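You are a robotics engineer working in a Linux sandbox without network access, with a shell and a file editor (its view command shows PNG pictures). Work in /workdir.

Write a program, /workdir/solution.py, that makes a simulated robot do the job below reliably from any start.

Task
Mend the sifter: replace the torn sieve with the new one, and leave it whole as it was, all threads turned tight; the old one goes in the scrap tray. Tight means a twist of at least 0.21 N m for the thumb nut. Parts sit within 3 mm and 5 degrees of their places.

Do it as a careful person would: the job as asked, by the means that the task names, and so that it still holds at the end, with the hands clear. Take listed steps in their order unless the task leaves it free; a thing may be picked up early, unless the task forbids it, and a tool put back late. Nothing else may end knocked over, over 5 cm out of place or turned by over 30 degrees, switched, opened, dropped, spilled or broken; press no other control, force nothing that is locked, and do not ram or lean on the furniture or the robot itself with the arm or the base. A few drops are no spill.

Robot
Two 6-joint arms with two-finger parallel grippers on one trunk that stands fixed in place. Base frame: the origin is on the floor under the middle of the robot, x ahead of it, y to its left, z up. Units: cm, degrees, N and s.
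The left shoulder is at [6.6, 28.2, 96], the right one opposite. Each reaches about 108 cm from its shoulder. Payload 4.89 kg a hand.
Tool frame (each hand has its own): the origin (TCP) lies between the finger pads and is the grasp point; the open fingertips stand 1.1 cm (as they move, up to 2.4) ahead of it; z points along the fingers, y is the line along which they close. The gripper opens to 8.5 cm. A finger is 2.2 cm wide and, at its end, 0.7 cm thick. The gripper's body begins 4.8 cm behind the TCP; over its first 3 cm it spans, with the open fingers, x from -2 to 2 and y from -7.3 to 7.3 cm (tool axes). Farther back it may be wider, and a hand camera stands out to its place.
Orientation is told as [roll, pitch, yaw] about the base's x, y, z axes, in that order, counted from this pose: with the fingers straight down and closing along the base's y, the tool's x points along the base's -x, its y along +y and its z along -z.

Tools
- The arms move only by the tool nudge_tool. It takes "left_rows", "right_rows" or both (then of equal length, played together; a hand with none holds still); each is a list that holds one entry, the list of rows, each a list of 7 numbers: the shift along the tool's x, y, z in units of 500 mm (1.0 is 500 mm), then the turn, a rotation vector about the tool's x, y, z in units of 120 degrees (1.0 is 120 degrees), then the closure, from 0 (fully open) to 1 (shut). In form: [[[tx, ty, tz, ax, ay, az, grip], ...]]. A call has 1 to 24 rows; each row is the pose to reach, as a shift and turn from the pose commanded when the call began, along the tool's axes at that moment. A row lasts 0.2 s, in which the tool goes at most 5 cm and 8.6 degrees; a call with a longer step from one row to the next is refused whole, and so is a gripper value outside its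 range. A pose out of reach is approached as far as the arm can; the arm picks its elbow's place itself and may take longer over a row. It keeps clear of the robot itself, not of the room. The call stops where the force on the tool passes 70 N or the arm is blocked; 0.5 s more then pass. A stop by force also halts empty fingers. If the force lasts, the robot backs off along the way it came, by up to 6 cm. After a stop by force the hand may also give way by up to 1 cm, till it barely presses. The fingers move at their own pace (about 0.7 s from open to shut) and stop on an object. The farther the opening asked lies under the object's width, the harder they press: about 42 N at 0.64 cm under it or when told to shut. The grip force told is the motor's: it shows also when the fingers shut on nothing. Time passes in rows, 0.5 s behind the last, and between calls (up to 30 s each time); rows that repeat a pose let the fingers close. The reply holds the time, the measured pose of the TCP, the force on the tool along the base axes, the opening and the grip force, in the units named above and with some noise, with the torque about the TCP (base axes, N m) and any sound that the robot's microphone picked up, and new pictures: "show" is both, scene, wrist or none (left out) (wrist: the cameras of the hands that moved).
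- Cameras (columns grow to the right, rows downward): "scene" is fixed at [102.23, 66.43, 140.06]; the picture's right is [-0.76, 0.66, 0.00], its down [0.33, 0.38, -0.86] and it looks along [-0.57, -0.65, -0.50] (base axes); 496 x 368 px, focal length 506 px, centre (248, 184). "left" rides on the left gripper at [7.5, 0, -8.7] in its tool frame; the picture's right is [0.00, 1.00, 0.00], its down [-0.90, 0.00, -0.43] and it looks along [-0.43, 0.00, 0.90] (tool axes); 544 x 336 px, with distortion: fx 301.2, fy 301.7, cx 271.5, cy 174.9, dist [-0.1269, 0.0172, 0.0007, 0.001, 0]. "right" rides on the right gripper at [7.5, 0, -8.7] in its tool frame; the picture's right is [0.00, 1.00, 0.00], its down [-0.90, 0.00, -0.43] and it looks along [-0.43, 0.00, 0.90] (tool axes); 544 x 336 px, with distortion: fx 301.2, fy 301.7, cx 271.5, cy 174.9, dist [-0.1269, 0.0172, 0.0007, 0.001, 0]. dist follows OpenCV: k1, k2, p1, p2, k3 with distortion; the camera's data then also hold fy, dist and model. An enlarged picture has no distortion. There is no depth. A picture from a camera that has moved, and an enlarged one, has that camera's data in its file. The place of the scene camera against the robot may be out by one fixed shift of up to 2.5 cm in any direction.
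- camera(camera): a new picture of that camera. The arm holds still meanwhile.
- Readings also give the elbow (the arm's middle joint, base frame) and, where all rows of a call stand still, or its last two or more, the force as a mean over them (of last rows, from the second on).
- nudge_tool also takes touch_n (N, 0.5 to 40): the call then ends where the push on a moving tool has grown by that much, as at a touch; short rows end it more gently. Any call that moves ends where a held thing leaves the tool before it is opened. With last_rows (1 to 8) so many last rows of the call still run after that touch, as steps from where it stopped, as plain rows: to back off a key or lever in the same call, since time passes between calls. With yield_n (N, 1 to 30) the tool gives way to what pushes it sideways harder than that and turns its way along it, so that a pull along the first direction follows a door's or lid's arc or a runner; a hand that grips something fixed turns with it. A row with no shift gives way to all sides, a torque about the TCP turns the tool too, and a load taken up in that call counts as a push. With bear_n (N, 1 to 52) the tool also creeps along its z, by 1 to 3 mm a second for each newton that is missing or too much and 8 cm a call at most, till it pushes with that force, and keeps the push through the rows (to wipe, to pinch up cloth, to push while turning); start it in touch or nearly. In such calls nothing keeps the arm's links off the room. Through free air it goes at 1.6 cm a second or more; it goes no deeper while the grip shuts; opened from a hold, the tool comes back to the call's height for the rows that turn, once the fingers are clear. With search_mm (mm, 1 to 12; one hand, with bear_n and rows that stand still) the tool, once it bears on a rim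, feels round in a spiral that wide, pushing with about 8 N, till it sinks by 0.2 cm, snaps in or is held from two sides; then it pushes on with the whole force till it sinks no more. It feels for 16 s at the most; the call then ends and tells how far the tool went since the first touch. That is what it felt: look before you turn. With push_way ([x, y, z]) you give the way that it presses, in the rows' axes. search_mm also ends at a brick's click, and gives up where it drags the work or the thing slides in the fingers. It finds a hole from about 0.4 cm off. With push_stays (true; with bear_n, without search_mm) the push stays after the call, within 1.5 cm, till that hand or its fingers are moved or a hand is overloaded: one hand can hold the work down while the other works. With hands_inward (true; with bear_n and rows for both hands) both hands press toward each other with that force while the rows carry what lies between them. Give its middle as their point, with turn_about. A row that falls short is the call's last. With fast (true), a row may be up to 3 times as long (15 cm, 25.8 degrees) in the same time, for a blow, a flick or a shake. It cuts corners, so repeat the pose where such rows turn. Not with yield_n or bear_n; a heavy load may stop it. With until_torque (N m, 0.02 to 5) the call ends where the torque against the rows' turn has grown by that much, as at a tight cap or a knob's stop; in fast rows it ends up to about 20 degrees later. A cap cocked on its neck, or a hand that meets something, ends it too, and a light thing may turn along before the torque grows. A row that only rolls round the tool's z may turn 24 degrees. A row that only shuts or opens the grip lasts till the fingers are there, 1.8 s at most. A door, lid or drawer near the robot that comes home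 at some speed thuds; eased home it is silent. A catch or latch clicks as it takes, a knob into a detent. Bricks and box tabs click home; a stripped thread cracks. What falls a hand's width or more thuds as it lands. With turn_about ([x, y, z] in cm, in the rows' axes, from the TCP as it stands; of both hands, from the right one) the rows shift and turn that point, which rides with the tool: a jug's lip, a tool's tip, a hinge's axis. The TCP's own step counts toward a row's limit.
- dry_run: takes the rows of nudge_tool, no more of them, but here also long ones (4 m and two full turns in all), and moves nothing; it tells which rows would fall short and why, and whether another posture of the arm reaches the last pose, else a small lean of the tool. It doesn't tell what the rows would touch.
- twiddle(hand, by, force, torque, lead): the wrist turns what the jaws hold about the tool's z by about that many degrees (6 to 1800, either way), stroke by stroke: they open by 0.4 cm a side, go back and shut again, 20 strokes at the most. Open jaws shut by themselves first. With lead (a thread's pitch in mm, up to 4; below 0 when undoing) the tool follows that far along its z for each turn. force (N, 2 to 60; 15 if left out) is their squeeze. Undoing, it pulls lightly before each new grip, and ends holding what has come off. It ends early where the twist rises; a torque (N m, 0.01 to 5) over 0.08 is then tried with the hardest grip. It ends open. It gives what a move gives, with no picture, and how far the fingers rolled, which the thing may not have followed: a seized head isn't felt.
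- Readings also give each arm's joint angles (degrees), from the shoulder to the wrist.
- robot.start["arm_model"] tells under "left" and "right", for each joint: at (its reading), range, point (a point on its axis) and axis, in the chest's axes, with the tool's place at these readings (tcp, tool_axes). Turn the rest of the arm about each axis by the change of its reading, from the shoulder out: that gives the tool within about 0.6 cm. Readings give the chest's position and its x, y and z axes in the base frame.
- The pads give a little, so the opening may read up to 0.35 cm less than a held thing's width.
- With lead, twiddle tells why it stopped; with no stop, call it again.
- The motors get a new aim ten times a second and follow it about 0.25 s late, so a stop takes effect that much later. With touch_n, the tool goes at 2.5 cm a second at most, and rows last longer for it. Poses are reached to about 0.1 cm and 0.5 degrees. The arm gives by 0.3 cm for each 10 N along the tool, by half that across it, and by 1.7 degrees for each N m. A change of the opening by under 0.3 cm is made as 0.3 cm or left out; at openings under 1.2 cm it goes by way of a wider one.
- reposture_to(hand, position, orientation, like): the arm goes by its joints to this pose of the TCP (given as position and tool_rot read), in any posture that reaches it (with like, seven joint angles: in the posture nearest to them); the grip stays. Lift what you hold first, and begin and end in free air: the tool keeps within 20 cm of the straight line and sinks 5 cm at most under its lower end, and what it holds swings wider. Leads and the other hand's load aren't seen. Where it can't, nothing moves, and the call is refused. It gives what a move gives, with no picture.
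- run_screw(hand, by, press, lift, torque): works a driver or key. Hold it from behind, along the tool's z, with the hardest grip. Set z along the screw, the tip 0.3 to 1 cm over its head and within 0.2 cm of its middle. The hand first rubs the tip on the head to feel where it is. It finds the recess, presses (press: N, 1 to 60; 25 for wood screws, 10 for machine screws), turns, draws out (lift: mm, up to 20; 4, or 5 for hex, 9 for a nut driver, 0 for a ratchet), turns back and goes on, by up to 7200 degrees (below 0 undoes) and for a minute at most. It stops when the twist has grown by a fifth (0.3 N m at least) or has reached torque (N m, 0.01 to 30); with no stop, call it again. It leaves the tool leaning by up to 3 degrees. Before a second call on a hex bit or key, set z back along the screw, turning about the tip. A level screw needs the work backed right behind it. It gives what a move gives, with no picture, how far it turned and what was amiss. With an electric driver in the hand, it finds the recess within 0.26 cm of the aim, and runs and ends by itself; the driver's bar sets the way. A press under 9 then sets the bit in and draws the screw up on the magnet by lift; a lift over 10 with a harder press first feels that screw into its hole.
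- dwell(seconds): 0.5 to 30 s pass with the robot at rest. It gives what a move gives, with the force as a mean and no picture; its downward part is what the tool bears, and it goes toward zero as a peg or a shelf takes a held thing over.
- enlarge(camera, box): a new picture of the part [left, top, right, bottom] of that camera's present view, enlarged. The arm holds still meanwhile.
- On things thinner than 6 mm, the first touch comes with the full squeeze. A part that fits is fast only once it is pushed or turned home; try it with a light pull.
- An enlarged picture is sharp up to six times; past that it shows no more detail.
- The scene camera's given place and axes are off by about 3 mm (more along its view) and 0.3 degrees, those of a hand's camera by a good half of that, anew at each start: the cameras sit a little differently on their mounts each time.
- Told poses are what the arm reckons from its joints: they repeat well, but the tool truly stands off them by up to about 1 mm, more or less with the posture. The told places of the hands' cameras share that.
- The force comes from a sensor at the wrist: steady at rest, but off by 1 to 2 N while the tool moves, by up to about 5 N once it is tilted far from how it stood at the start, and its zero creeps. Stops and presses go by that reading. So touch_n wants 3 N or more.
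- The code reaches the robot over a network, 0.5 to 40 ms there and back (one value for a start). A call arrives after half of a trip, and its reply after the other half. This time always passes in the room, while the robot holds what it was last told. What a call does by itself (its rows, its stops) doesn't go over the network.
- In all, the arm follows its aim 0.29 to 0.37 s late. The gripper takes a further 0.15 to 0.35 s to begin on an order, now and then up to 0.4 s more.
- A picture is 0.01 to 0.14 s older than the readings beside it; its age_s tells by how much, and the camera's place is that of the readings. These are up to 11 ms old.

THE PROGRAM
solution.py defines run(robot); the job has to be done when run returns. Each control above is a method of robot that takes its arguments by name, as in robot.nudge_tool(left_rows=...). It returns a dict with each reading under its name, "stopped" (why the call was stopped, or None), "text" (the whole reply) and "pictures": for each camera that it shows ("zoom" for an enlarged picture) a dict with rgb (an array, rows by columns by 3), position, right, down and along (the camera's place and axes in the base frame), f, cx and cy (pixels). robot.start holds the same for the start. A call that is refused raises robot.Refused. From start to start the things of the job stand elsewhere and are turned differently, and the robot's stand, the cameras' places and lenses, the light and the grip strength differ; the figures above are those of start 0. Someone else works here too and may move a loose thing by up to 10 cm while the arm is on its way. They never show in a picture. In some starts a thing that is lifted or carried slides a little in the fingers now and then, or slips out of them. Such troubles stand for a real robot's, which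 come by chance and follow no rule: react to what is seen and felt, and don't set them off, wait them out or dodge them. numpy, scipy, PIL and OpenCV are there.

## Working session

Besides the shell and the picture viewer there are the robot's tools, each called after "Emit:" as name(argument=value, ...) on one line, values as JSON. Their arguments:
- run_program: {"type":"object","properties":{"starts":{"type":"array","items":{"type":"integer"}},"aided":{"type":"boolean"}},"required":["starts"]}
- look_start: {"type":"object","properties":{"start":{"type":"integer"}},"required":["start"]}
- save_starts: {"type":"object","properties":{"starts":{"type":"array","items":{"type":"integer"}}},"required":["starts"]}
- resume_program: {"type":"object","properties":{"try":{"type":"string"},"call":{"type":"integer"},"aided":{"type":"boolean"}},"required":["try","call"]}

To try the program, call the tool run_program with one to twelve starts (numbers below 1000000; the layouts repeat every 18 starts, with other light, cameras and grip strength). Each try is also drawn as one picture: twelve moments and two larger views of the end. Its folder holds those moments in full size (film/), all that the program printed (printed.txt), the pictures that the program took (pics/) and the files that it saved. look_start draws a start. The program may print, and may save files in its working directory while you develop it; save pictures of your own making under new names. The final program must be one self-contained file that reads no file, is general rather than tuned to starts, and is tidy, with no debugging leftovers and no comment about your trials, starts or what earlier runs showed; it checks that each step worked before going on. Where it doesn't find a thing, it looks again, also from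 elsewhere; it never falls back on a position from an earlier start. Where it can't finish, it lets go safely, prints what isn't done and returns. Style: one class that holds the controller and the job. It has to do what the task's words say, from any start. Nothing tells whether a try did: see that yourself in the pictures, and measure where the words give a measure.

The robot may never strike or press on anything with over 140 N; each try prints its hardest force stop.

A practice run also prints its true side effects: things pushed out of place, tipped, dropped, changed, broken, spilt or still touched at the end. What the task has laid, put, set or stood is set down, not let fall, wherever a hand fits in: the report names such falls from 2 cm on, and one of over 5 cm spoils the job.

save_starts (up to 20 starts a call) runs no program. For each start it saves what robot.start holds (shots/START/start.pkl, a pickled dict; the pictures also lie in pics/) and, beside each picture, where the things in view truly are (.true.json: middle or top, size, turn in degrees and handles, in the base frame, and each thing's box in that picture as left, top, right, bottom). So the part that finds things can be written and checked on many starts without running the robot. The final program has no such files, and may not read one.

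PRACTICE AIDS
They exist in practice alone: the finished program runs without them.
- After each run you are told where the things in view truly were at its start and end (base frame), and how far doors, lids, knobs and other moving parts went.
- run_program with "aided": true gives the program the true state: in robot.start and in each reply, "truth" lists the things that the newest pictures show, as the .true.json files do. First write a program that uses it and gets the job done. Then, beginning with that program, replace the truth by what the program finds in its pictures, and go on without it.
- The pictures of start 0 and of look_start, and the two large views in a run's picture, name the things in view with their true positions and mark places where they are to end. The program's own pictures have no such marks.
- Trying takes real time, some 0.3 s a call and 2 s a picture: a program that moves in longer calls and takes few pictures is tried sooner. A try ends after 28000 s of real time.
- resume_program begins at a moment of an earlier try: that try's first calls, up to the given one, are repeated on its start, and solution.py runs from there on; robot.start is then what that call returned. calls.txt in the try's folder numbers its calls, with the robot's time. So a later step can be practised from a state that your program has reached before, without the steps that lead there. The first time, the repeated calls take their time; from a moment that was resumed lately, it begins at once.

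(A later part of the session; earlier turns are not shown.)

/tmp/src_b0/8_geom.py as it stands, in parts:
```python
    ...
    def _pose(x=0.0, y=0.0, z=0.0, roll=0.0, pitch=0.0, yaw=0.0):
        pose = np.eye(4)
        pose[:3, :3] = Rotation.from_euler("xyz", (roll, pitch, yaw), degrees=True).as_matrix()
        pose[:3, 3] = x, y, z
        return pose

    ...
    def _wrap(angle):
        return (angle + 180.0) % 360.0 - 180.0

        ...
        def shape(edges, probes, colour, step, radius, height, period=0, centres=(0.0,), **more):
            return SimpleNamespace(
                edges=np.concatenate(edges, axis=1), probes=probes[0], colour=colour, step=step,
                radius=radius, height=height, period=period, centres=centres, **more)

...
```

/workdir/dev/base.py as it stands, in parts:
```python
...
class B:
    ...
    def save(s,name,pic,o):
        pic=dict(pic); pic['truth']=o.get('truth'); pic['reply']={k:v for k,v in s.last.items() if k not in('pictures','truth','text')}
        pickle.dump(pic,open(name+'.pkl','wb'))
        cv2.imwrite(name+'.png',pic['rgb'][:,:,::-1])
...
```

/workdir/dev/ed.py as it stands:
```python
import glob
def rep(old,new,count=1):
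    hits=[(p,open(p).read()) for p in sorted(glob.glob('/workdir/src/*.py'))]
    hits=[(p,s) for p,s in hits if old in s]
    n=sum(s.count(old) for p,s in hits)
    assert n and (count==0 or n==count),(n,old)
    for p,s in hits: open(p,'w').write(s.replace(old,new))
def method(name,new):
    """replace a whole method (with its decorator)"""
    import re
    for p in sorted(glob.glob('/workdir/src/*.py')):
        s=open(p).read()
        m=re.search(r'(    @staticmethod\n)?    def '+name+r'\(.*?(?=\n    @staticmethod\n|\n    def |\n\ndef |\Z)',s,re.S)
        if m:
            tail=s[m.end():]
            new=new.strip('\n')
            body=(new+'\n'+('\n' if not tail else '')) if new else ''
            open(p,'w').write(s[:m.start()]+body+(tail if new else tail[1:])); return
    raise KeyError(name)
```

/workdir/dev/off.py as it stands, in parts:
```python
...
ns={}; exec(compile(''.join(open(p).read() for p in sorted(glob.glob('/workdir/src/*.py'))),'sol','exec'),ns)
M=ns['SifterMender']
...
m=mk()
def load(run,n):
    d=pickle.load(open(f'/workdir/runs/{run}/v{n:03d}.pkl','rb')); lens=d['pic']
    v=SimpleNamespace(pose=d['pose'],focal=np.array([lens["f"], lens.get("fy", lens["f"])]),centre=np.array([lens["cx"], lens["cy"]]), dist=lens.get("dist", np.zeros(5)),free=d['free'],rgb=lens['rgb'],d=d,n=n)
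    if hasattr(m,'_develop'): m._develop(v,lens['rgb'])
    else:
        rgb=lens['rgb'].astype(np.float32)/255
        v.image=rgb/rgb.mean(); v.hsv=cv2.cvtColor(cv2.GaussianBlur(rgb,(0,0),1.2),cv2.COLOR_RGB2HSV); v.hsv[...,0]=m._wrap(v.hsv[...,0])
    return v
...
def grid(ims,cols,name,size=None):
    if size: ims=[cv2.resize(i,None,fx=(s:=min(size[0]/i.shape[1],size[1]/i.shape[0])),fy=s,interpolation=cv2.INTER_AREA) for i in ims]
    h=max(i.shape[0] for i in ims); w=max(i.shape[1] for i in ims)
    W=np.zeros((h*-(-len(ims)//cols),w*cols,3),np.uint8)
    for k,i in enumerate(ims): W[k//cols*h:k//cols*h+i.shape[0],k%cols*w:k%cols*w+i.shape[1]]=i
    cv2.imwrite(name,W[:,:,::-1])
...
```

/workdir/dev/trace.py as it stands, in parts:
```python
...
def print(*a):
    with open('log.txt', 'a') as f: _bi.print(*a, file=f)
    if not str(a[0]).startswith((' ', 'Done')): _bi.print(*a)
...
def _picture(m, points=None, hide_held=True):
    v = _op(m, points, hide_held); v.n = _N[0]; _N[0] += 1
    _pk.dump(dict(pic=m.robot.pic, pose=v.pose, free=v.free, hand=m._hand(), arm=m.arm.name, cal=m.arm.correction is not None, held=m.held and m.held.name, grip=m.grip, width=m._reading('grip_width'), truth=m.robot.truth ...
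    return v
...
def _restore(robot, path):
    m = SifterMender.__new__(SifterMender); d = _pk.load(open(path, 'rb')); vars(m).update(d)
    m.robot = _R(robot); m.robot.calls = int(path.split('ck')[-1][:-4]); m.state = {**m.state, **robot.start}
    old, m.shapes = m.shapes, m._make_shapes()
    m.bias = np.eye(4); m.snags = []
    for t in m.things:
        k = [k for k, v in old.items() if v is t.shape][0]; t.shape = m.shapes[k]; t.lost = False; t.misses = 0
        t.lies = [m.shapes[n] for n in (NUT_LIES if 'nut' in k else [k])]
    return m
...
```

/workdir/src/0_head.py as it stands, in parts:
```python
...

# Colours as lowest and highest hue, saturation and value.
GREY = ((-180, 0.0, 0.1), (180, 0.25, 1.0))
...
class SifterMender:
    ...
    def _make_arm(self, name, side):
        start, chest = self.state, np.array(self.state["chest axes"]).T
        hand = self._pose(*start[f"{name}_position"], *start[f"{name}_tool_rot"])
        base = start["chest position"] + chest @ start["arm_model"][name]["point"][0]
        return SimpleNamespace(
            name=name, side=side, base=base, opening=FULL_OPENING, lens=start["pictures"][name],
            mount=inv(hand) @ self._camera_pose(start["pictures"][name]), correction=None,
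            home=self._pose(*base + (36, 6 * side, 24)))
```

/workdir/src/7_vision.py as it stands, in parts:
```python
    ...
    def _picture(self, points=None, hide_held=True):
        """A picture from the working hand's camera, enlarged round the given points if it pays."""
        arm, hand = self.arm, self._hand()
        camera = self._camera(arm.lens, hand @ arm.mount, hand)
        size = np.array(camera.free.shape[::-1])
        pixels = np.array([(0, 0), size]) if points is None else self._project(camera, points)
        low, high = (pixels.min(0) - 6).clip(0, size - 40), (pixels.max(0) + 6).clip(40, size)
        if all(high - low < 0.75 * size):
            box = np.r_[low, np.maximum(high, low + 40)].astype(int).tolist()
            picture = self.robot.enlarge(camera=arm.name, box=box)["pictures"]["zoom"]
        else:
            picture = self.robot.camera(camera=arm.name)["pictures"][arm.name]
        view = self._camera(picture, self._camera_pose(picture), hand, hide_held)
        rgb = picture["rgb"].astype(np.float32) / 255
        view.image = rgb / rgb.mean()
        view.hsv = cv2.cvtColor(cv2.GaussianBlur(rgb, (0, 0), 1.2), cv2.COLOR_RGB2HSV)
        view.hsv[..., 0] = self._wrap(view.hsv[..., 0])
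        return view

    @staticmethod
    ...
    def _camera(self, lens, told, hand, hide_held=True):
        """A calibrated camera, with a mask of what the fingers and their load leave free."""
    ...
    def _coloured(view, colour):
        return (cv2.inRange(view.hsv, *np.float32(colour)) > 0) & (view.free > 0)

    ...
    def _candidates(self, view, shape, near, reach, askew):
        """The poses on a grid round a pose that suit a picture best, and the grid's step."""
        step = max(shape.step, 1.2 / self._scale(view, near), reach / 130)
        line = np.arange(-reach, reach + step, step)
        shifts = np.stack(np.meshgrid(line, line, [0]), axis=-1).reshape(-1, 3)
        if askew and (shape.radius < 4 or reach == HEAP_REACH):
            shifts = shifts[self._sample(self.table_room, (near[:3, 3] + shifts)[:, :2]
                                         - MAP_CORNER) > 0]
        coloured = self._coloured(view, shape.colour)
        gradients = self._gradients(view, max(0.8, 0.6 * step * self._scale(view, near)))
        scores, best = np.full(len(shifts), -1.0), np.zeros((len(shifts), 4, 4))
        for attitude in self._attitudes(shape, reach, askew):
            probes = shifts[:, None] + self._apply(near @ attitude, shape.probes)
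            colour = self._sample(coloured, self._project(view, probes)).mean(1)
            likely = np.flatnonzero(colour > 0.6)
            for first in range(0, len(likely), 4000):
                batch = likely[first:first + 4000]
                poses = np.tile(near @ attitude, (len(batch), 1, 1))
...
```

Emit:
save_starts(starts=[5120,5121,5122,5123,5124,5125,5126,5127,5128,5129,5130,5131,5132,5133,5134,5135,5136,5137,5138,5139])

```text
shots/5120: start.pkl, pics/000_scene.true.json, pics/000_right.true.json, pics/000_left.true.json
shots/5121: start.pkl, pics/000_scene.true.json, pics/000_right.true.json, pics/000_left.true.json
shots/5122: start.pkl, pics/000_scene.true.json, pics/000_right.true.json, pics/000_left.true.json
shots/5123: start.pkl, pics/000_scene.true.json, pics/000_right.true.json, pics/000_left.true.json
shots/5124: start.pkl, pics/000_scene.true.json, pics/000_right.true.json, pics/000_left.true.json
shots/5125: start.pkl, pics/000_scene.true.json, pics/000_right.true.json, pics/000_left.true.json
shots/5126: start.pkl, pics/000_scene.true.json, pics/000_right.true.json, pics/000_left.true.json
shots/5127: start.pkl, pics/000_scene.true.json, pics/000_right.true.json, pics/000_left.true.json
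shots/5128: start.pkl, pics/000_scene.true.json, pics/000_right.true.json, pics/000_left.true.json
shots/5129: start.pkl, pics/000_scene.true.json, pics/000_right.true.json, pics/000_left.true.json
shots/5130: start.pkl, pics/000_scene.true.json, pics/000_right.true.json, pics/000_left.true.json
shots/5131: start.pkl, pics/000_scene.true.json, pics/000_right.true.json, pics/000_left.true.json
shots/5132: start.pkl, pics/000_scene.true.json, pics/000_right.true.json, pics/000_left.true.json
shots/5133: start.pkl, pics/000_scene.true.json, pics/000_right.true.json, pics/000_left.true.json
shots/5134: start.pkl, pics/000_scene.true.json, pics/000_right.true.json, pics/000_left.true.json
shots/5135: start.pkl, pics/000_scene.true.json, pics/000_right.true.json, pics/000_left.true.json
shots/5136: start.pkl, pics/000_scene.true.json, pics/000_right.true.json, pics/000_left.true.json
shots/5137: start.pkl, pics/000_scene.true.json, pics/000_right.true.json, pics/000_left.true.json
shots/5138: start.pkl, pics/000_scene.true.json, pics/000_right.true.json, pics/000_left.true.json
shots/5139: start.pkl, pics/000_scene.true.json, pics/000_right.true.json, pics/000_left.true.json
```

Emit:
save_starts(starts=[5140,5141,5142,5143,5144,5145,5146,5147,5148,5149,5150,5151,5152,5153,5154,5155,5156,5157,5158,5159])

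```text
shots/5140: start.pkl, pics/000_scene.true.json, pics/000_right.true.json, pics/000_left.true.json
shots/5141: start.pkl, pics/000_scene.true.json, pics/000_right.true.json, pics/000_left.true.json
shots/5142: start.pkl, pics/000_scene.true.json, pics/000_right.true.json, pics/000_left.true.json
shots/5143: start.pkl, pics/000_scene.true.json, pics/000_right.true.json, pics/000_left.true.json
shots/5144: start.pkl, pics/000_scene.true.json, pics/000_right.true.json, pics/000_left.true.json
shots/5145: start.pkl, pics/000_scene.true.json, pics/000_right.true.json, pics/000_left.true.json
shots/5146: start.pkl, pics/000_scene.true.json, pics/000_right.true.json, pics/000_left.true.json
shots/5147: start.pkl, pics/000_scene.true.json, pics/000_right.true.json, pics/000_left.true.json
shots/5148: start.pkl, pics/000_scene.true.json, pics/000_right.true.json, pics/000_left.true.json
shots/5149: start.pkl, pics/000_scene.true.json, pics/000_right.true.json, pics/000_left.true.json
shots/5150: start.pkl, pics/000_scene.true.json, pics/000_right.true.json, pics/000_left.true.json
shots/5151: start.pkl, pics/000_scene.true.json, pics/000_right.true.json, pics/000_left.true.json
shots/5152: start.pkl, pics/000_scene.true.json, pics/000_right.true.json, pics/000_left.true.json
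shots/5153: start.pkl, pics/000_scene.true.json, pics/000_right.true.json, pics/000_left.true.json
shots/5154: start.pkl, pics/000_scene.true.json, pics/000_right.true.json, pics/000_left.true.json
shots/5155: start.pkl, pics/000_scene.true.json, pics/000_right.true.json, pics/000_left.true.json
shots/5156: start.pkl, pics/000_scene.true.json, pics/000_right.true.json, pics/000_left.true.json
shots/5157: start.pkl, pics/000_scene.true.json, pics/000_right.true.json, pics/000_left.true.json
shots/5158: start.pkl, pics/000_scene.true.json, pics/000_right.true.json, pics/000_left.true.json
shots/5159: start.pkl, pics/000_scene.true.json, pics/000_right.true.json, pics/000_left.true.json
```

```bash
cd /workdir && cat > /tmp/wb2.py <<'EOF'
import sys; sys.path.insert(0,'/workdir/dev')
from off import *
R=[]
for d in sorted(glob.glob('/workdir/shots/*'),key=lambda s:int(s.split('/')[-1])):
    st=pickle.load(open(d+'/start.pkl','rb')); n=int(d.split('/')[-1])
    mm=M(SimpleNamespace(start=st))
    row=[n]
    for arm in mm.arms:
        mm.arm=arm; v=mm._camera(arm.lens,arm.mount,np.eye(4)); rgb=arm.lens['rgb']
        fm=cv2.erode(np.uint8(v.free==0),np.ones((15,15),np.uint8))>0
        px=rgb[fm].astype(float); lum=px.sum(1)
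        f=px[(lum>np.percentile(lum,10))&(lum<np.percentile(lum,80))].mean(0)
        g=rgb.astype(np.float32).mean(2); noise=np.median(np.abs(cv2.Laplacian(g,-1))[fm])
        row+=[f[0]/f[1],f[2]/f[1],f[1],rgb.mean(),(rgb.max(2)>=254).mean(),noise]
    R.append(row)
R=np.array(R); np.save('/tmp/wb2.npy',R)
np.set_printoptions(precision=2,suppress=True,linewidth=160)
print(np.percentile(R[:,1:],[0,2,10,50,90,98,100],axis=0))
o=np.hypot(R[:,1]-1.08,R[:,2]-.98)
print(R[np.argsort(-o)[:22]])
print(R[np.argsort(R[:,4])[:5]]); print(R[np.argsort(-R[:,4])[:5]]); print(R[np.argsort(-R[:,6])[:4]])
EOF
python /tmp/wb2.py
```

```text
[[  0.98   0.84  22.84  78.68   0.     1.67   0.94   0.82  23.14  77.86   0.     1.67]
 [  0.99   0.88  25.76  87.06   0.     2.     0.99   0.88  24.82  88.21   0.     2.  ]
 [  1.03   0.91  29.48  94.5    0.     2.23   1.02   0.9   28.87  95.95   0.     2.33]
 [  1.09   0.96  36.84 109.09   0.     3.     1.08   0.96  35.37 112.57   0.     3.33]
 [  1.16   1.02  48.24 129.25   0.02   5.     1.14   1.01  45.61 133.6    0.01   5.  ]
 [  1.2    1.06  55.43 141.37   0.03   5.67   1.2    1.04  54.28 148.21   0.04   5.49]
 [  1.45   1.11  60.84 162.71   0.1    6.     1.39   1.06  70.89 186.97   0.36   6.  ]]
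[[3030.      1.45    0.89   31.32  100.54    0.01    2.33    1.11    0.94   38.62  105.76    0.      2.  ]
 [5067.      1.2     0.84   34.19  105.63    0.      2.33    1.15    0.82   28.82   90.71    0.      3.67]
 [5116.      1.21    0.88   28.05   97.09    0.      2.67    1.15    0.9    33.84   95.73    0.      4.67]
 [5039.      1.      1.11   31.58  106.7     0.      2.      1.06    1.02   31.15  109.65    0.      4.33]
 [5091.      1.19    0.89   47.13  121.56    0.01    3.      1.18    0.9    31.1   109.31    0.      2.67]
 [5007.      1.19    0.89   32.47  100.66    0.      3.33    1.13    0.91   32.14  110.55    0.      2.  ]
 [5121.      1.21    0.98   42.36  120.61    0.01    3.      1.1     0.96   42.05  114.25    0.      4.33]
 [5154.      1.16    0.89   50.63  129.7     0.01    3.33    1.05    0.96   37.01  128.07    0.      2.33]
 [5050.      1.18    0.91   33.1    94.76    0.      2.33    1.08    0.95   30.02  109.76    0.      2.33]
 [5156.      1.19    0.93   39.45   87.88    0.      2.      1.17    0.9    26.93   93.93    0.      3.33]
 [5048.      1.17    0.9    33.36   93.03    0.      4.33    1.2     0.88   29.55   92.35    0.      3.33]
 [5079.      0.99    1.06   38.84  108.81    0.      5.67    1.08    0.97   38.24  112.45    0.      6.  ]
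 [5008.      0.99    1.06   41.41  112.05    0.      4.33    1.08    1.03   25.04   94.58    0.      5.  ]
 [5090.      0.99    1.06   38.25  104.23    0.      2.67    1.04    1.     24.75   89.35    0.      2.33]
 [5115.      1.1     0.87   42.18  105.27    0.01    2.33    1.09    0.89   36.26  100.46    0.      3.33]
 [5101.      1.17    0.91   40.69  113.1     0.      4.33    1.13    0.95   27.82   97.16    0.      3.  ]
 [5114.      1.18    0.94   28.47   80.78    0.      2.33    1.11    0.97   32.32   96.04    0.      2.  ]
 [5108.      1.19    0.99   32.1    99.96    0.      3.      1.08    1.01   32.84  114.26    0.      3.  ]
 [   8.      1.1     0.88   34.85   94.05    0.      2.67    1.09    0.89   30.33   95.7     0.      3.  ]
 [5092.      0.98    1.02   37.98  110.28    0.      3.      1.03    0.98   38.26  107.48    0.      4.  ]
 [  16.      0.99    1.04   22.89   81.61    0.      5.      1.11    0.96   29.97  105.75    0.      1.67]
 [5119.      1.15    0.91   32.9   111.      0.      2.33    1.11    0.89   36.07  114.72    0.      3.  ]]
[[  10.      1.04    0.98   28.92   78.68    0.      3.67    1.06    0.95   30.54   93.63    0.      5.67]
 [5114.      1.18    0.94   28.47   80.78    0.      2.33    1.11    0.97   32.32   96.04    0.      2.  ]
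 [  16.      0.99    1.04   22.89   81.61    0.      5.      1.11    0.96   29.97  105.75    0.      1.67]
 [5032.      1.08    0.89   34.9    86.11    0.      3.      1.07    0.94   30.31   92.06    0.      4.  ]
 [5156.      1.19    0.93   39.45   87.88    0.      2.      1.17    0.9    26.93   93.93    0.      3.33]]
[[5035.      1.15    0.95   54.43  162.71    0.1     5.33    1.16    0.93   30.98  106.76    0.      4.33]
 [5107.      1.07    0.96   52.53  148.21    0.06    2.      1.04    0.98   44.64  134.64    0.01    3.67]
 [5062.      1.14    0.94   57.26  144.75    0.09    4.33    1.11    0.97   38.99  125.1     0.      4.67]
 [5082.      1.05    0.97   53.05  143.97    0.02    5.      1.11    0.93   30.56  113.09    0.      2.  ]
 [5110.      1.02    1.02   50.5   139.16    0.02    5.67    1.02    0.99   40.12  136.52    0.01    5.  ]]
[[5069.      1.12    0.93   36.83  104.09    0.      6.      1.14    0.85   40.04  106.99    0.      3.33]
 [5088.      1.16    0.95   29.17   89.53    0.      6.      1.11    0.93   35.9   120.86    0.01    4.33]
 [5110.      1.02    1.02   50.5   139.16    0.02    5.67    1.02    0.99   40.12  136.52    0.01    5.  ]
 [5109.      1.06    1.02   29.09  101.06    0.      5.67    1.1     0.98   26.55  102.65    0.      3.33]]
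```

```bash
cd /workdir && cat > /tmp/wb3.py <<'EOF'
import sys; sys.path.insert(0,'/workdir/dev')
from off import *
R=np.load('/tmp/wb2.npy'); np.set_printoptions(precision=2,suppress=True,linewidth=160)
o=np.hypot(R[:,7]-1.08,R[:,8]-.98)
print(R[np.argsort(-o)[:4]]); print(R[np.argsort(-R[:,10])[:5]]); print(R[np.argsort(R[:,10])[:3]])
# sharpness: finger edge steepness
S=[]
for n in R[:,0].astype(int):
    st=pickle.load(open(f'/workdir/shots/{n}/start.pkl','rb'))
    for c in ('left','right'):
        g=st['pictures'][c]['rgb'].astype(np.float32).mean(2)
        def e(s):
            b=cv2.GaussianBlur(g,(0,0),s); return np.percentile(np.hypot(cv2.Sobel(b,-1,1,0),cv2.Sobel(b,-1,0,1)),99.5)
        S.append((e(.6)/e(2.5),n,c))
S.sort(); print([(round(a,2),n,c) for a,n,c in S[:8]],[round(S[k][0],2) for k in (len(S)//10,len(S)//2,-1)])
sel=[(int(R[np.argmax(o),0]),'right')]+[(int(R[k,0]),'right') for k in np.argsort(-R[:,10])[:2]]+[(5035,'left'),(5062,'left'),(10,'left')]+[(n,c) for a,n,c in S[:3]]
ims=[]
for n,c in sel:
    im=pickle.load(open(f'/workdir/shots/{n}/start.pkl','rb'))['pictures'][c]['rgb'].copy(); cv2.putText(im,f'{n} {c}',(5,18),0,.6,(255,255,0),2); ims.append(im)
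grid(ims,3,'/workdir/pics/a1.png')
EOF
python /tmp/wb3.py
```

```text
[[5006.      1.16    0.92   33.04  107.78    0.      3.67    1.39    0.82   32.26  102.29    0.01    2.33]
 [5067.      1.2     0.84   34.19  105.63    0.      2.33    1.15    0.82   28.82   90.71    0.      3.67]
 [5057.      1.09    0.95   47.76  137.75    0.      2.      1.21    0.88   37.03  104.3     0.      2.67]
 [5042.      1.11    0.99   26.99   99.75    0.      3.33    1.22    0.9    35.28  122.87    0.01    4.  ]]
[[5152.      1.15    0.96   43.94  128.9     0.02    2.33    1.1     0.94   70.89  186.97    0.36    5.  ]
 [5117.      1.04    0.97   52.24  131.      0.      5.33    1.04    0.96   52.65  158.25    0.05    3.33]
 [5106.      1.08    0.98   38.17  113.26    0.      2.67    1.09    0.97   53.9   153.99    0.04    5.33]
 [5086.      1.12    0.95   41.7   113.36    0.      2.33    1.05    0.98   56.42  150.39    0.03    2.67]
 [5061.      1.1     0.95   51.07  133.57    0.04    5.33    1.02    0.97   53.56  146.34    0.04    5.33]]
[[5075.      1.02    1.05   22.84   90.52    0.      2.67    1.      1.03   25.22   77.86    0.      2.33]
 [5031.      1.07    1.01   35.4    95.98    0.      2.67    0.97    1.01   28.     86.14    0.      5.33]
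 [  13.      1.07    1.     38.12  119.78    0.      2.      1.07    0.95   23.58   86.44    0.      5.33]]
[(np.float32(1.77), np.int64(5077), 'right'), (np.float32(1.77), np.int64(17), 'right'), (np.float32(1.78), np.int64(5011), 'right'), (np.float32(1.79), np.int64(5155), 'right'), (np.float32(1.82), np.int64(5032), 'right'), (np.float32(1.83), np.int64(5057), 'left'), (np.float32(1.83), np.int64(5051), 'right'), (np.float32(1.83), np.int64(14), 'right')] [np.float32(1.97), np.float32(2.27), np.float32(2.98)]
```

View /workdir/pics/a1.png

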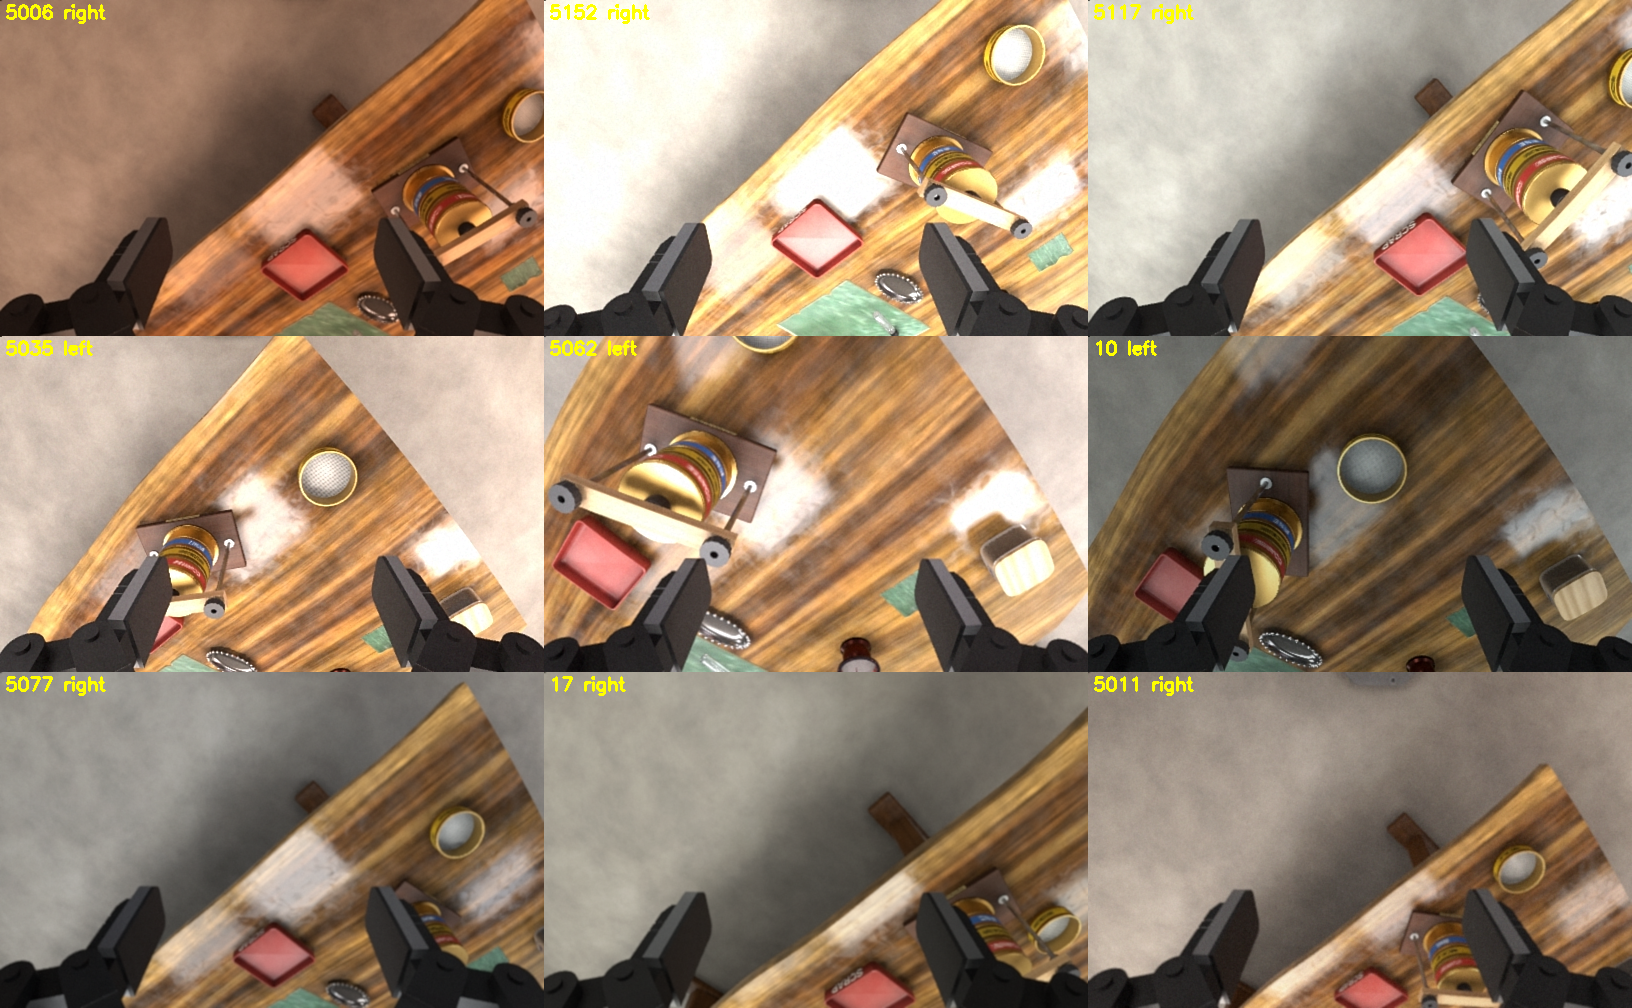

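```bash
cd /workdir && cat > /tmp/e3.py <<'EOF'
import sys; sys.path.insert(0,'/workdir/dev')
from ed import *
rep('''        rgb = picture["rgb"].astype(np.float32) / 255
        view.image = rgb / rgb.mean()
        view.hsv = cv2.cvtColor(cv2.GaussianBlur(rgb, (0, 0), 1.2), cv2.COLOR_RGB2HSV)
        view.hsv[..., 0] = self._wrap(view.hsv[..., 0])
        return view
''','''        if arm.gains is None:
            arm.gains = self._white_balance(view, picture["rgb"])
        rgb = np.float32(picture["rgb"] / 255 * arm.gains)
        view.image = rgb / rgb.mean()
        view.hsv = cv2.cvtColor(cv2.GaussianBlur(rgb, (0, 0), 1.2), cv2.COLOR_RGB2HSV)
        view.hsv[..., 0] = self._wrap(view.hsv[..., 0])
        view.glare = picture["rgb"].max(-1) > 250
        return view

    @staticmethod
    def _white_balance(view, rgb):
        """The gains that give the fingers in a wide picture their true colour."""
        pixels = rgb[cv2.dilate(view.free, np.ones((15, 15), np.uint8)) == 0]
        gains = FINGER_COLOUR / pixels[pixels.sum(1) <= np.percentile(pixels.sum(1), 80)].mean(0)
        return gains / gains.max()
''')
rep('''# Colours as lowest''','''# The red, green and blue of the fingers, by which each camera's colour cast is judged.
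FINGER_COLOUR = (1.08, 1.0, 0.97)

# Colours as lowest''')
rep('''            home=self._pose(*base''','''            gains=None, home=self._pose(*base''')
EOF
python /tmp/e3.py; cat > /tmp/wb4.py <<'EOF'
import sys; sys.path.insert(0,'/workdir/dev')
from off import *
ims=[]
for n,c in ((5152,'right'),(5035,'left'),(5006,'right')):
    st=pickle.load(open(f'/workdir/shots/{n}/start.pkl','rb'))
    mm=M(SimpleNamespace(start=st,camera=lambda camera:st)); mm.arm=mm.arms[c=='right']
    v=mm._picture(); print(mm.arm.gains)
    im=np.uint8(st['pictures'][c]['rgb']*mm.arm.gains); ims.append(im)
    k=np.zeros_like(im); k[mm._coloured(v,ns['WOOD'])]=(150,100,0); k[mm._coloured(v,ns['RED'])]=(255,0,0); k[mm._coloured(v,ns['GREY'])]=(128,128,128); ims.append(k)
    k=np.zeros_like(im); k[v.glare]=(255,255,255); k[mm._coloured(v,ns['PALE'])]=(255,255,0); ims.append(k)
grid(ims,3,'/workdir/pics/a1.png')
EOF
python /tmp/wb4.py
```

```text
[0.95735354 0.97206241 1.        ]
[0.91838761 0.97875899 1.        ]
[0.64703768 0.83815395 1.        ]
```

View /workdir/pics/a1.png

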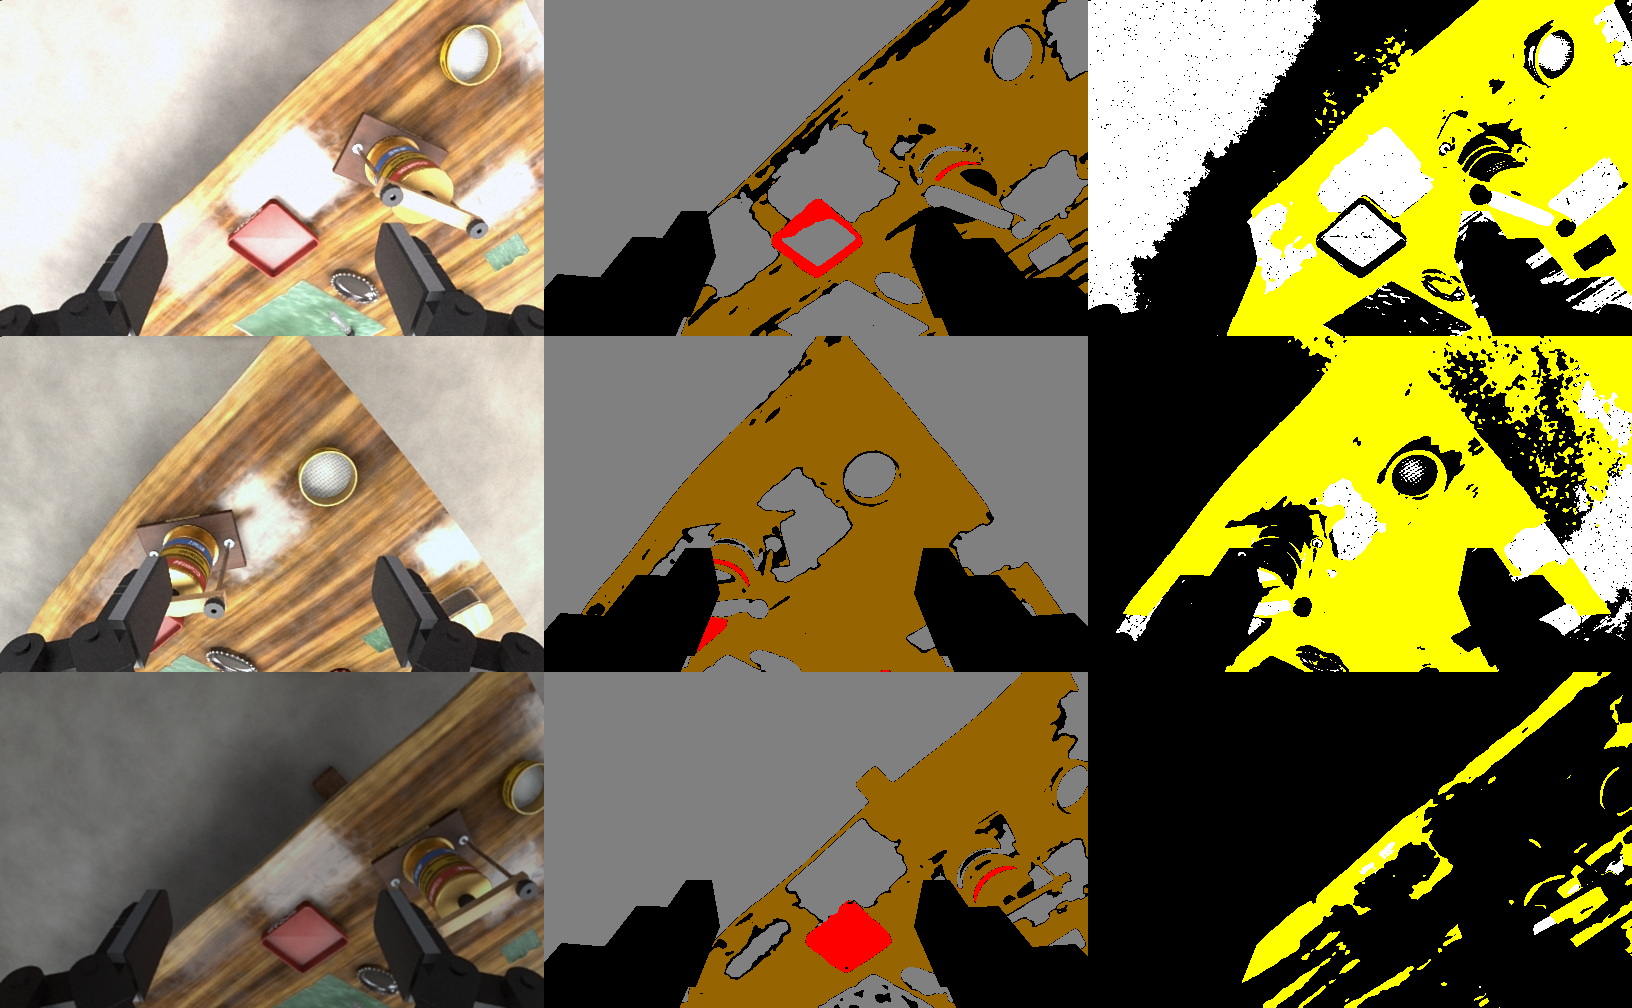

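```bash
cd /workdir && cat > /tmp/e4.py <<'EOF'
import sys; sys.path.insert(0,'/workdir/dev')
from ed import *
rep('''self._white_balance(view, picture["rgb"])
        rgb = np.float32(picture["rgb"] / 255 * arm.gains)''','''self._white_balance(camera, arm.lens["rgb"])
        rgb = np.float32(picture["rgb"] / 255 * arm.gains).clip(0, 1)''')
rep('''gains / gains.max()''','''gains / gains.mean()''')
rep('''The gains that give the fingers in a wide picture their true colour.''','''The gains that give the open fingers in a wide picture their true colour.''')
rep('''        coloured = self._coloured(view, shape.colour)
''','''        coloured = self._coloured(view, shape.colour) | view.glare
''')
rep('''        view.glare = picture["rgb"].max(-1) > 250
''','''        view.glare = (picture["rgb"].max(-1) > 250) & (view.free > 0)
''')
EOF
python /tmp/e4.py; python /tmp/wb4.py; python - <<'EOF'
p='/workdir/dev/off.py'
s=open(p).read()
s=s.replace("""        rgb=lens['rgb'].astype(np.float32)/255
""","""        rgb=np.float32(lens['rgb']/255*d.get('gains',1)).clip(0,1); v.glare=(lens['rgb'].max(-1)>250)&(v.free>0)
""")
open(p,'w').write(s)
p='/workdir/dev/trace.py'
s=open(p).read()
s=s.replace("dict(pic=m.robot.pic, ","dict(pic=m.robot.pic, gains=m.arm.gains, ")
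s=s.replace("    m.bias = np.eye(4); m.snags = []\n","    m.bias = np.eye(4); m.snags = []\n    for a in m.arms: a.gains = getattr(a, 'gains', np.ones(3))\n")
open(p,'w').write(s)
EOF
grep -n "GAUGE clamp\|set_down(<.* 95.10\|Trying\|set_stand" runs/037_start3027/log.txt | tail -32 | cut -c1-175
```

```text
[0.9804209  0.99548418 1.02409492]
[0.95099186 1.01350652 1.03550162]
[0.78107178 1.01177785 1.20715037]
135:   294.9 c153 set_stand(<55.81 10.05 0.00|0.0 0.0 -13.6>) -> None 
153:   339.5 GAUGE clamp bar <0.02 0.03 0.06|-0.2 0.4 0.1> q0.86/0.86 w2.60 v34 bias<0.05 0.03 -0.02|-0.4 -0.3 0.0>
155:   345.5 GAUGE clamp bar <-0.00 -0.05 -0.00|-0.0 -0.2 -0.1> q0.90/0.90 w2.60 v35 
157:   359.0 GAUGE clamp bar <-0.01 -0.03 -0.04|-0.0 0.1 -0.0> q0.86/0.86 w2.60 v36 
255:   580.6 GAUGE clamp bar <0.01 -0.01 -0.04|-0.0 0.2 -0.3> q1.00/1.00 w2.60 v73 bias<0.03 0.06 0.07|0.0 -0.3 -0.1>
259:   594.2 c329 set_stand(<56.01 10.11 0.00|0.0 0.0 -15.0>) -> None 
260:   596.5 GAUGE clamp bar <0.03 0.06 0.07|0.3 -0.0 -0.0> q0.98/0.98 w2.60 v76 
262:   605.2 GAUGE clamp bar <0.11 -0.04 0.06|0.2 7.1 0.3> q1.00/1.00 w2.60 v77 
263:   605.2 c336 set_down(<56.01 10.11 95.10|0.0 0.0 -15.0> 2.30) -> 2.48 <56.01 10.05 97.59|-0.1 -0.4 -14.5> F[0.0, 0.4, 1.3] T0.02 w2.60/21
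264:Trying again to put on the clamp bar: the clamp bar does not go home
267:   612.1 c342 set_stand(<56.02 10.11 0.00|0.0 0.0 -15.1>) -> None 
268:   614.3 GAUGE clamp bar <0.00 0.03 0.02|0.4 0.0 -0.1> q1.00/1.00 w2.60 v80 
270:   625.5 GAUGE clamp bar <0.02 -0.03 -0.03|-0.1 -0.3 -0.1> q0.90/0.90 w2.60 v81 
271:   625.5 c350 set_down(<56.17 10.08 95.10|0.0 0.0 -15.1> 2.30) -> 0.17 <55.85 10.20 96.41|-0.6 -7.3 -14.9> F[-0.2, 0.6, 0.2] T0.01 w2.60/21
291:   681.0 c381 set_stand(<55.96 10.11 0.00|0.0 0.0 -15.1>) -> None 
297:   693.7 c387 set_stand(<55.94 10.10 0.00|0.0 0.0 -15.1>) -> None 
303:   704.7 c393 set_stand(<55.89 10.09 0.00|0.0 0.0 -15.1>) -> None 
309:   716.1 c399 set_stand(<55.88 10.09 0.00|0.0 0.0 -15.1>) -> None 
315:   728.2 c405 set_stand(<55.88 10.09 0.00|0.0 0.0 -15.1>) -> None 
321:   739.7 c411 set_stand(<55.86 10.08 0.00|0.0 0.0 -15.1>) -> None 
327:   747.2 c417 set_stand(<55.82 10.04 0.00|0.0 0.0 -15.1>) -> None 
333:   757.4 c423 set_stand(<55.82 10.05 0.00|0.0 0.0 -15.1>) -> None 
339:   766.9 c429 set_stand(<55.82 10.00 0.00|0.0 0.0 -15.1>) -> None 
360:   822.0 c460 set_stand(<55.82 10.01 0.00|0.0 0.0 -15.1>) -> None 
366:   832.9 c466 set_stand(<55.77 9.99 0.00|0.0 0.0 -15.1>) -> None 
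372:   844.7 c472 set_stand(<55.85 10.04 0.00|0.0 0.0 -15.1>) -> None 
378:   857.1 c478 set_stand(<55.83 9.99 0.00|0.0 0.0 -15.1>) -> None 
384:   868.4 c484 set_stand(<55.87 9.98 0.00|0.0 0.0 -15.1>) -> None 
390:   880.4 c490 set_stand(<55.86 9.91 0.00|0.0 0.0 -15.1>) -> None 
396:   888.1 c496 set_stand(<55.84 9.86 0.00|0.0 0.0 -15.1>) -> None 
402:   898.4 c502 set_stand(<55.88 9.82 0.00|0.0 0.0 -15.1>) -> None 
408:   907.9 c508 set_stand(<55.77 9.70 0.00|0.0 0.0 -15.1>) -> None 
```

```bash
cd /workdir && sed -n '248,266p;396,420p' runs/037_start3027/log.txt | cut -c1-190 | sed 's/0.0 0.0 //g'; echo; grep -n "GAUGE clamp\|set_down(<.* 95.10\|Trying\|set_stand\|rod" runs/037_start3032/log.txt | sed -n '/GAUGE clamp/,$p' | sed -n '4,48p' | cut -c1-175 | sed 's/0.0 0.0 //g'
```

```text
   568.0 c315 detect(view71 lid <55.97 10.27 93.70|-13.6> 1.50 False) -> ((<55.99 10.22 93.70|-13.6>,0.99)) 
   568.0 c315 confirm(lid <55.97 10.27 93.70|-13.6> 0.30) -> None 
Done: put on the lid
  CK 315 put on the clamp bar
   570.5 c317 detect(view72 bar <71.87 18.99 77.40|-45.2> 1.50 False) -> ((<71.87 19.00 77.40|-45.2>,1.00),(<70.45 20.43 77.40|-45.2>,0.58)) 
   578.9 c319 lower(<71.87 19.00 78.70|-45.2>) -> 0.07 <71.84 18.97 78.77|0.1 -0.3 -44.8> F[-0.7, -0.1, 0.6] T0.01 w4.60/0
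   580.6 c320 close_on(clamp bar 2.15) -> None <71.86 19.02 78.74|0.0 -0.2 -44.9> F[-0.6, 0.4, 0.2] T0.01 w2.60/20
   580.6 GAUGE clamp bar <0.01 -0.01 -0.04|-0.0 0.2 -0.3> q1.00/1.00 w2.60 v73 bias<0.03 0.06 0.07|0.0 -0.3 -0.1>
   587.1 c324 lift() -> None <71.90 18.97 100.40|0.0 -0.2 -44.9> F[0.1, 0.7, -1.3] T0.0 w2.60/21
   591.8 c327 detect(view74 bare rod <48.04 11.93 96.00|-13.6> 1.50 False) -> ((<48.26 12.18 96.00|-13.6>,0.92)) 
   594.2 c329 detect(view75 bare rod <63.59 8.17 96.00|-13.6> 1.50 False) -> ((<63.76 8.04 96.00|-13.6>,0.92),(<63.49 8.52 96.00|-13.6>,0.58)) 
   594.2 c329 set_stand(<56.01 10.11 0.00|-15.0>) -> None 
   596.5 GAUGE clamp bar <0.03 0.06 0.07|0.3 -0.0 -0.0> q0.98/0.98 w2.60 v76 
   601.9 c334 lower(<55.95 10.07 96.37|-0.3 -0.2 -14.7> 3.10 1.20) -> 2.28 <55.97 10.04 98.65|-0.6 -0.3 -14.5> F[0.2, -0.1, 0.2] T0.01 w2.60/20
   605.2 GAUGE clamp bar <0.11 -0.04 0.06|0.2 7.1 0.3> q1.00/1.00 w2.60 v77 
   605.2 c336 set_down(<56.01 10.11 95.10|-15.0> 2.30) -> 2.48 <56.01 10.05 97.59|-0.1 -0.4 -14.5> F[0.0, 0.4, 1.3] T0.02 w2.60/21
Trying again to put on the clamp bar: the clamp bar does not go home
   609.8 c340 detect(view78 bare rod <48.28 12.17 96.00|-15.0> 1.50 False) -> ((<48.29 12.20 96.00|-15.0>,0.92)) 
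   612.1 c342 detect(view79 bare rod <63.74 8.04 96.00|-15.0> 1.50 False) -> ((<63.75 8.03 96.00|-15.0>,0.93),(<63.47 8.51 96.00|-15.0>,0.57)) 
   888.1 c496 set_stand(<55.84 9.86 0.00|-15.1>) -> None 
   891.0 c498 close_on(second nut 2.60) -> None <63.40 6.43 98.00|-0.2 0.1 140.6> F[2.9, -0.9, -0.6] T0.01 w2.96/21
   891.0 c498 regrip(second nut left[-179,141] 140.83 2.60) -> None <63.40 6.43 98.00|-0.2 0.1 140.6> F[2.9, -0.9, -0.6] T0.01 w2.96/21
   895.7 c499 turn(second nut left[-179,141] -320.00 6) -> True <63.44 6.42 97.94|-0.2 -0.1 29.3> F[-0.2, -0.2, -0.2] T-0.05 w2.96/20
   898.4 c501 turn(second nut left[-179,141] 59.60) -> False <63.44 6.41 97.95|-0.2 -0.1 89.6> F[0.0, 1.4, -0.3] T0.0 w4.28/0
   898.4 c502 detect(view109 nut <63.33 6.49 96.73|140.8> 0.70 False) -> ((<63.37 6.45 96.73|140.8>,1.00)) 
   898.4 c502 set_stand(<55.88 9.82 0.00|-15.1>) -> None 
   901.1 c504 close_on(second nut 0.00) -> None <63.41 6.49 97.99|0.0 0.3 88.9> F[2.5, 0.9, 0.0] T0.0 w2.96/42
   901.1 c504 regrip(second nut left[-179,141] 89.30 0.00) -> None <63.41 6.49 97.99|0.0 0.3 88.9> F[2.5, 0.9, 0.0] T0.0 w2.96/42
   905.2 c505 turn(second nut left[-179,141] -47 2) -> True <63.38 6.39 97.98|0.1 0.3 74.9> F[1.1, 0.4, -0.3] T-0.09 w2.96/42
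   907.9 c507 turn(second nut left[-179,141] 59.40) -> False <63.40 6.38 98.02|0.2 0.1 135.0> F[0.6, 1.0, -0.6] T-0.01 w4.24/0
   907.9 c508 detect(view110 nut <63.37 6.45 96.73|140.8> 0.70 False) -> ((<63.26 6.33 96.73|140.8>,1.00)) 
   907.9 c508 set_stand(<55.77 9.70 0.00|-15.1>) -> None 
   910.4 c510 close_on(second nut 0.00) -> None <63.29 6.37 97.92|0.3 0.1 134.8> F[0.2, 0.8, 0.4] T-0.08 w2.96/43
   910.4 c510 regrip(second nut left[-179,141] 134.90 0.00) -> None <63.29 6.37 97.92|0.3 0.1 134.8> F[0.2, 0.8, 0.4] T-0.08 w2.96/43
   915.7 c511 turn(second nut left[-179,141] -47 2) -> True <63.06 6.34 97.91|0.3 0.1 115.1> F[-0.4, 0.9, -0.7] T-0.2 w2.96/43
   919.4 c514 release() -> None <63.08 6.35 100.24|0.3 0.1 115.5> F[-0.3, 1.0, -0.5] T-0.01 w4.24/0
Done: screw the second nut tight

249:Trying again to put on the upper sieve: the upper sieve is not where it was
276:Trying again to put on the lid: the lid has slipped out of the fingers
289:Trying again to put on the lid: the lid has slipped out of the fingers
314:   720.2 GAUGE clamp bar <-0.00 -0.05 -0.02|-0.1 0.1 0.0> q1.00/1.00 w2.59 v91 bias<-0.15 -0.07 0.22|-0.3 0.8 -0.0>
316:   733.1 c375 detect(view92 bare rod <56.85 13.87 96.00|4.0> 1.50 False) -> ((<56.71 14.24 96.00|4.0>,0.92)) 
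317:   735.9 c377 detect(view93 bare rod <72.81 14.97 96.00|4.0> 1.50 False) -> ((<72.68 15.08 96.00|4.0>,0.93)) 
318:   735.9 c377 set_stand(<64.70 14.66 0.00|3.0>) -> None 
319:   738.1 GAUGE clamp bar <0.06 -0.08 0.01|0.2 0.9 0.1> q1.00/1.00 w2.59 v94 
321:   745.3 GAUGE clamp bar <-0.00 -0.01 0.00|0.0 0.2 -0.1> q0.98/0.98 w2.59 v95 
322:   745.3 c384 set_down(<64.70 14.66 95.10|3.0> 2.30) -> 2.34 <64.66 14.82 98.68|0.0 -0.8 2.9> F[-0.7, 0.9, 1.6] T0.02 w2.59/19
323:Trying again to put on the clamp bar: the clamp bar does not go home
324:   749.8 c388 detect(view96 bare rod <56.71 14.24 96.00|3.0> 1.50 False) -> ((<56.74 14.22 96.00|3.0>,0.93)) 
325:   752.6 c390 detect(view97 bare rod <72.68 15.08 96.00|3.0> 1.50 False) -> ((<72.70 15.13 96.00|3.0>,0.93)) 
326:   752.6 c390 set_stand(<64.72 14.68 0.00|3.3>) -> None 
327:   754.9 GAUGE clamp bar <0.03 0.01 -0.04|0.3 0.3 0.1> q1.00/1.00 w2.59 v98 
329:   762.1 GAUGE clamp bar <-0.03 0.01 0.06|0.2 0.8 -0.1> q0.98/0.98 w2.59 v99 
330:   762.1 c397 set_down(<64.87 14.69 95.10|3.3> 2.30) -> 2.36 <64.74 14.78 98.66|-0.4 -1.8 2.9> F[-0.2, 0.9, 1.1] T0.0 w2.59/18
331:Trying again to put on the clamp bar: the clamp bar does not go home
332:   766.6 c401 detect(view100 bare rod <56.73 14.22 96.00|3.3> 1.50 False) -> ((<56.70 14.21 96.00|3.3>,0.93)) 
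333:   769.4 c403 detect(view101 bare rod <72.71 15.13 96.00|3.3> 1.50 False) -> ((<72.70 15.12 96.00|3.3>,0.95)) 
334:   769.4 c403 set_stand(<64.70 14.67 0.00|3.3>) -> None 
335:   771.6 GAUGE clamp bar <0.05 -0.02 -0.27|0.1 0.2 0.0> q0.96/0.96 w2.59 v102 
337:   782.6 GAUGE clamp bar <-0.01 -0.00 0.01|-0.3 1.3 -0.2> q0.84/0.86 w2.59 v103 
338:   782.6 c410 set_down(<64.55 14.66 95.10|3.3> 2.30) -> 0.38 <64.42 14.77 96.83|-0.9 -2.7 3.3> F[-0.9, 0.2, 1.4] T-0.01 w2.59/19
347:Trying again to screw the first nut tight: the first nut is not where it was
369:   873.5 c437 detect(view112 rod in bar <56.72 14.21 96.00|3.3> 1.50 False) -> ((<56.67 14.20 96.00|3.3>,0.88)) 
376:Trying again to screw the first nut tight: the first nut has not caught the thread
377:   909.0 c454 detect(view115 rod in bar <56.72 14.21 96.00|3.3> 1.50 False) -> ((<56.70 14.19 96.00|3.3>,0.94)) 
386:   933.7 c467 set_stand(<64.68 14.61 0.00|3.3>) -> None 
392:   944.7 c473 set_stand(<64.68 14.61 0.00|3.3>) -> None 
398:   955.7 c479 set_stand(<64.68 14.57 0.00|3.3>) -> None 
404:   966.6 c485 set_stand(<64.63 14.49 0.00|3.3>) -> None 
410:   977.7 c491 set_stand(<64.64 14.50 0.00|3.3>) -> None 
416:   988.7 c497 set_stand(<64.61 14.46 0.00|3.3>) -> None 
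422:   996.9 c503 set_stand(<64.59 14.46 0.00|3.3>) -> None 
428:  1006.6 c509 set_stand(<64.57 14.45 0.00|3.3>) -> None 
434:  1016.8 c515 set_stand(<64.60 14.41 0.00|3.3>) -> None 
446:  1052.3 c533 detect(view129 rod in bar <72.59 14.87 96.00|3.3> 1.50 False) -> ((<72.47 15.11 96.00|3.3>,0.90)) 
455:  1076.5 c546 set_stand(<64.70 14.40 0.00|3.3>) -> None 
461:  1088.3 c552 set_stand(<64.72 14.36 0.00|3.3>) -> None 
467:  1100.1 c558 set_stand(<64.68 14.37 0.00|3.3>) -> None 
473:  1112.3 c564 set_stand(<64.70 14.32 0.00|3.3>) -> None 
479:  1123.3 c570 set_stand(<64.74 14.32 0.00|3.3>) -> None 
485:  1135.0 c576 set_stand(<64.71 14.32 0.00|3.3>) -> None 
491:  1143.4 c582 set_stand(<64.73 14.26 0.00|3.3>) -> None 
```

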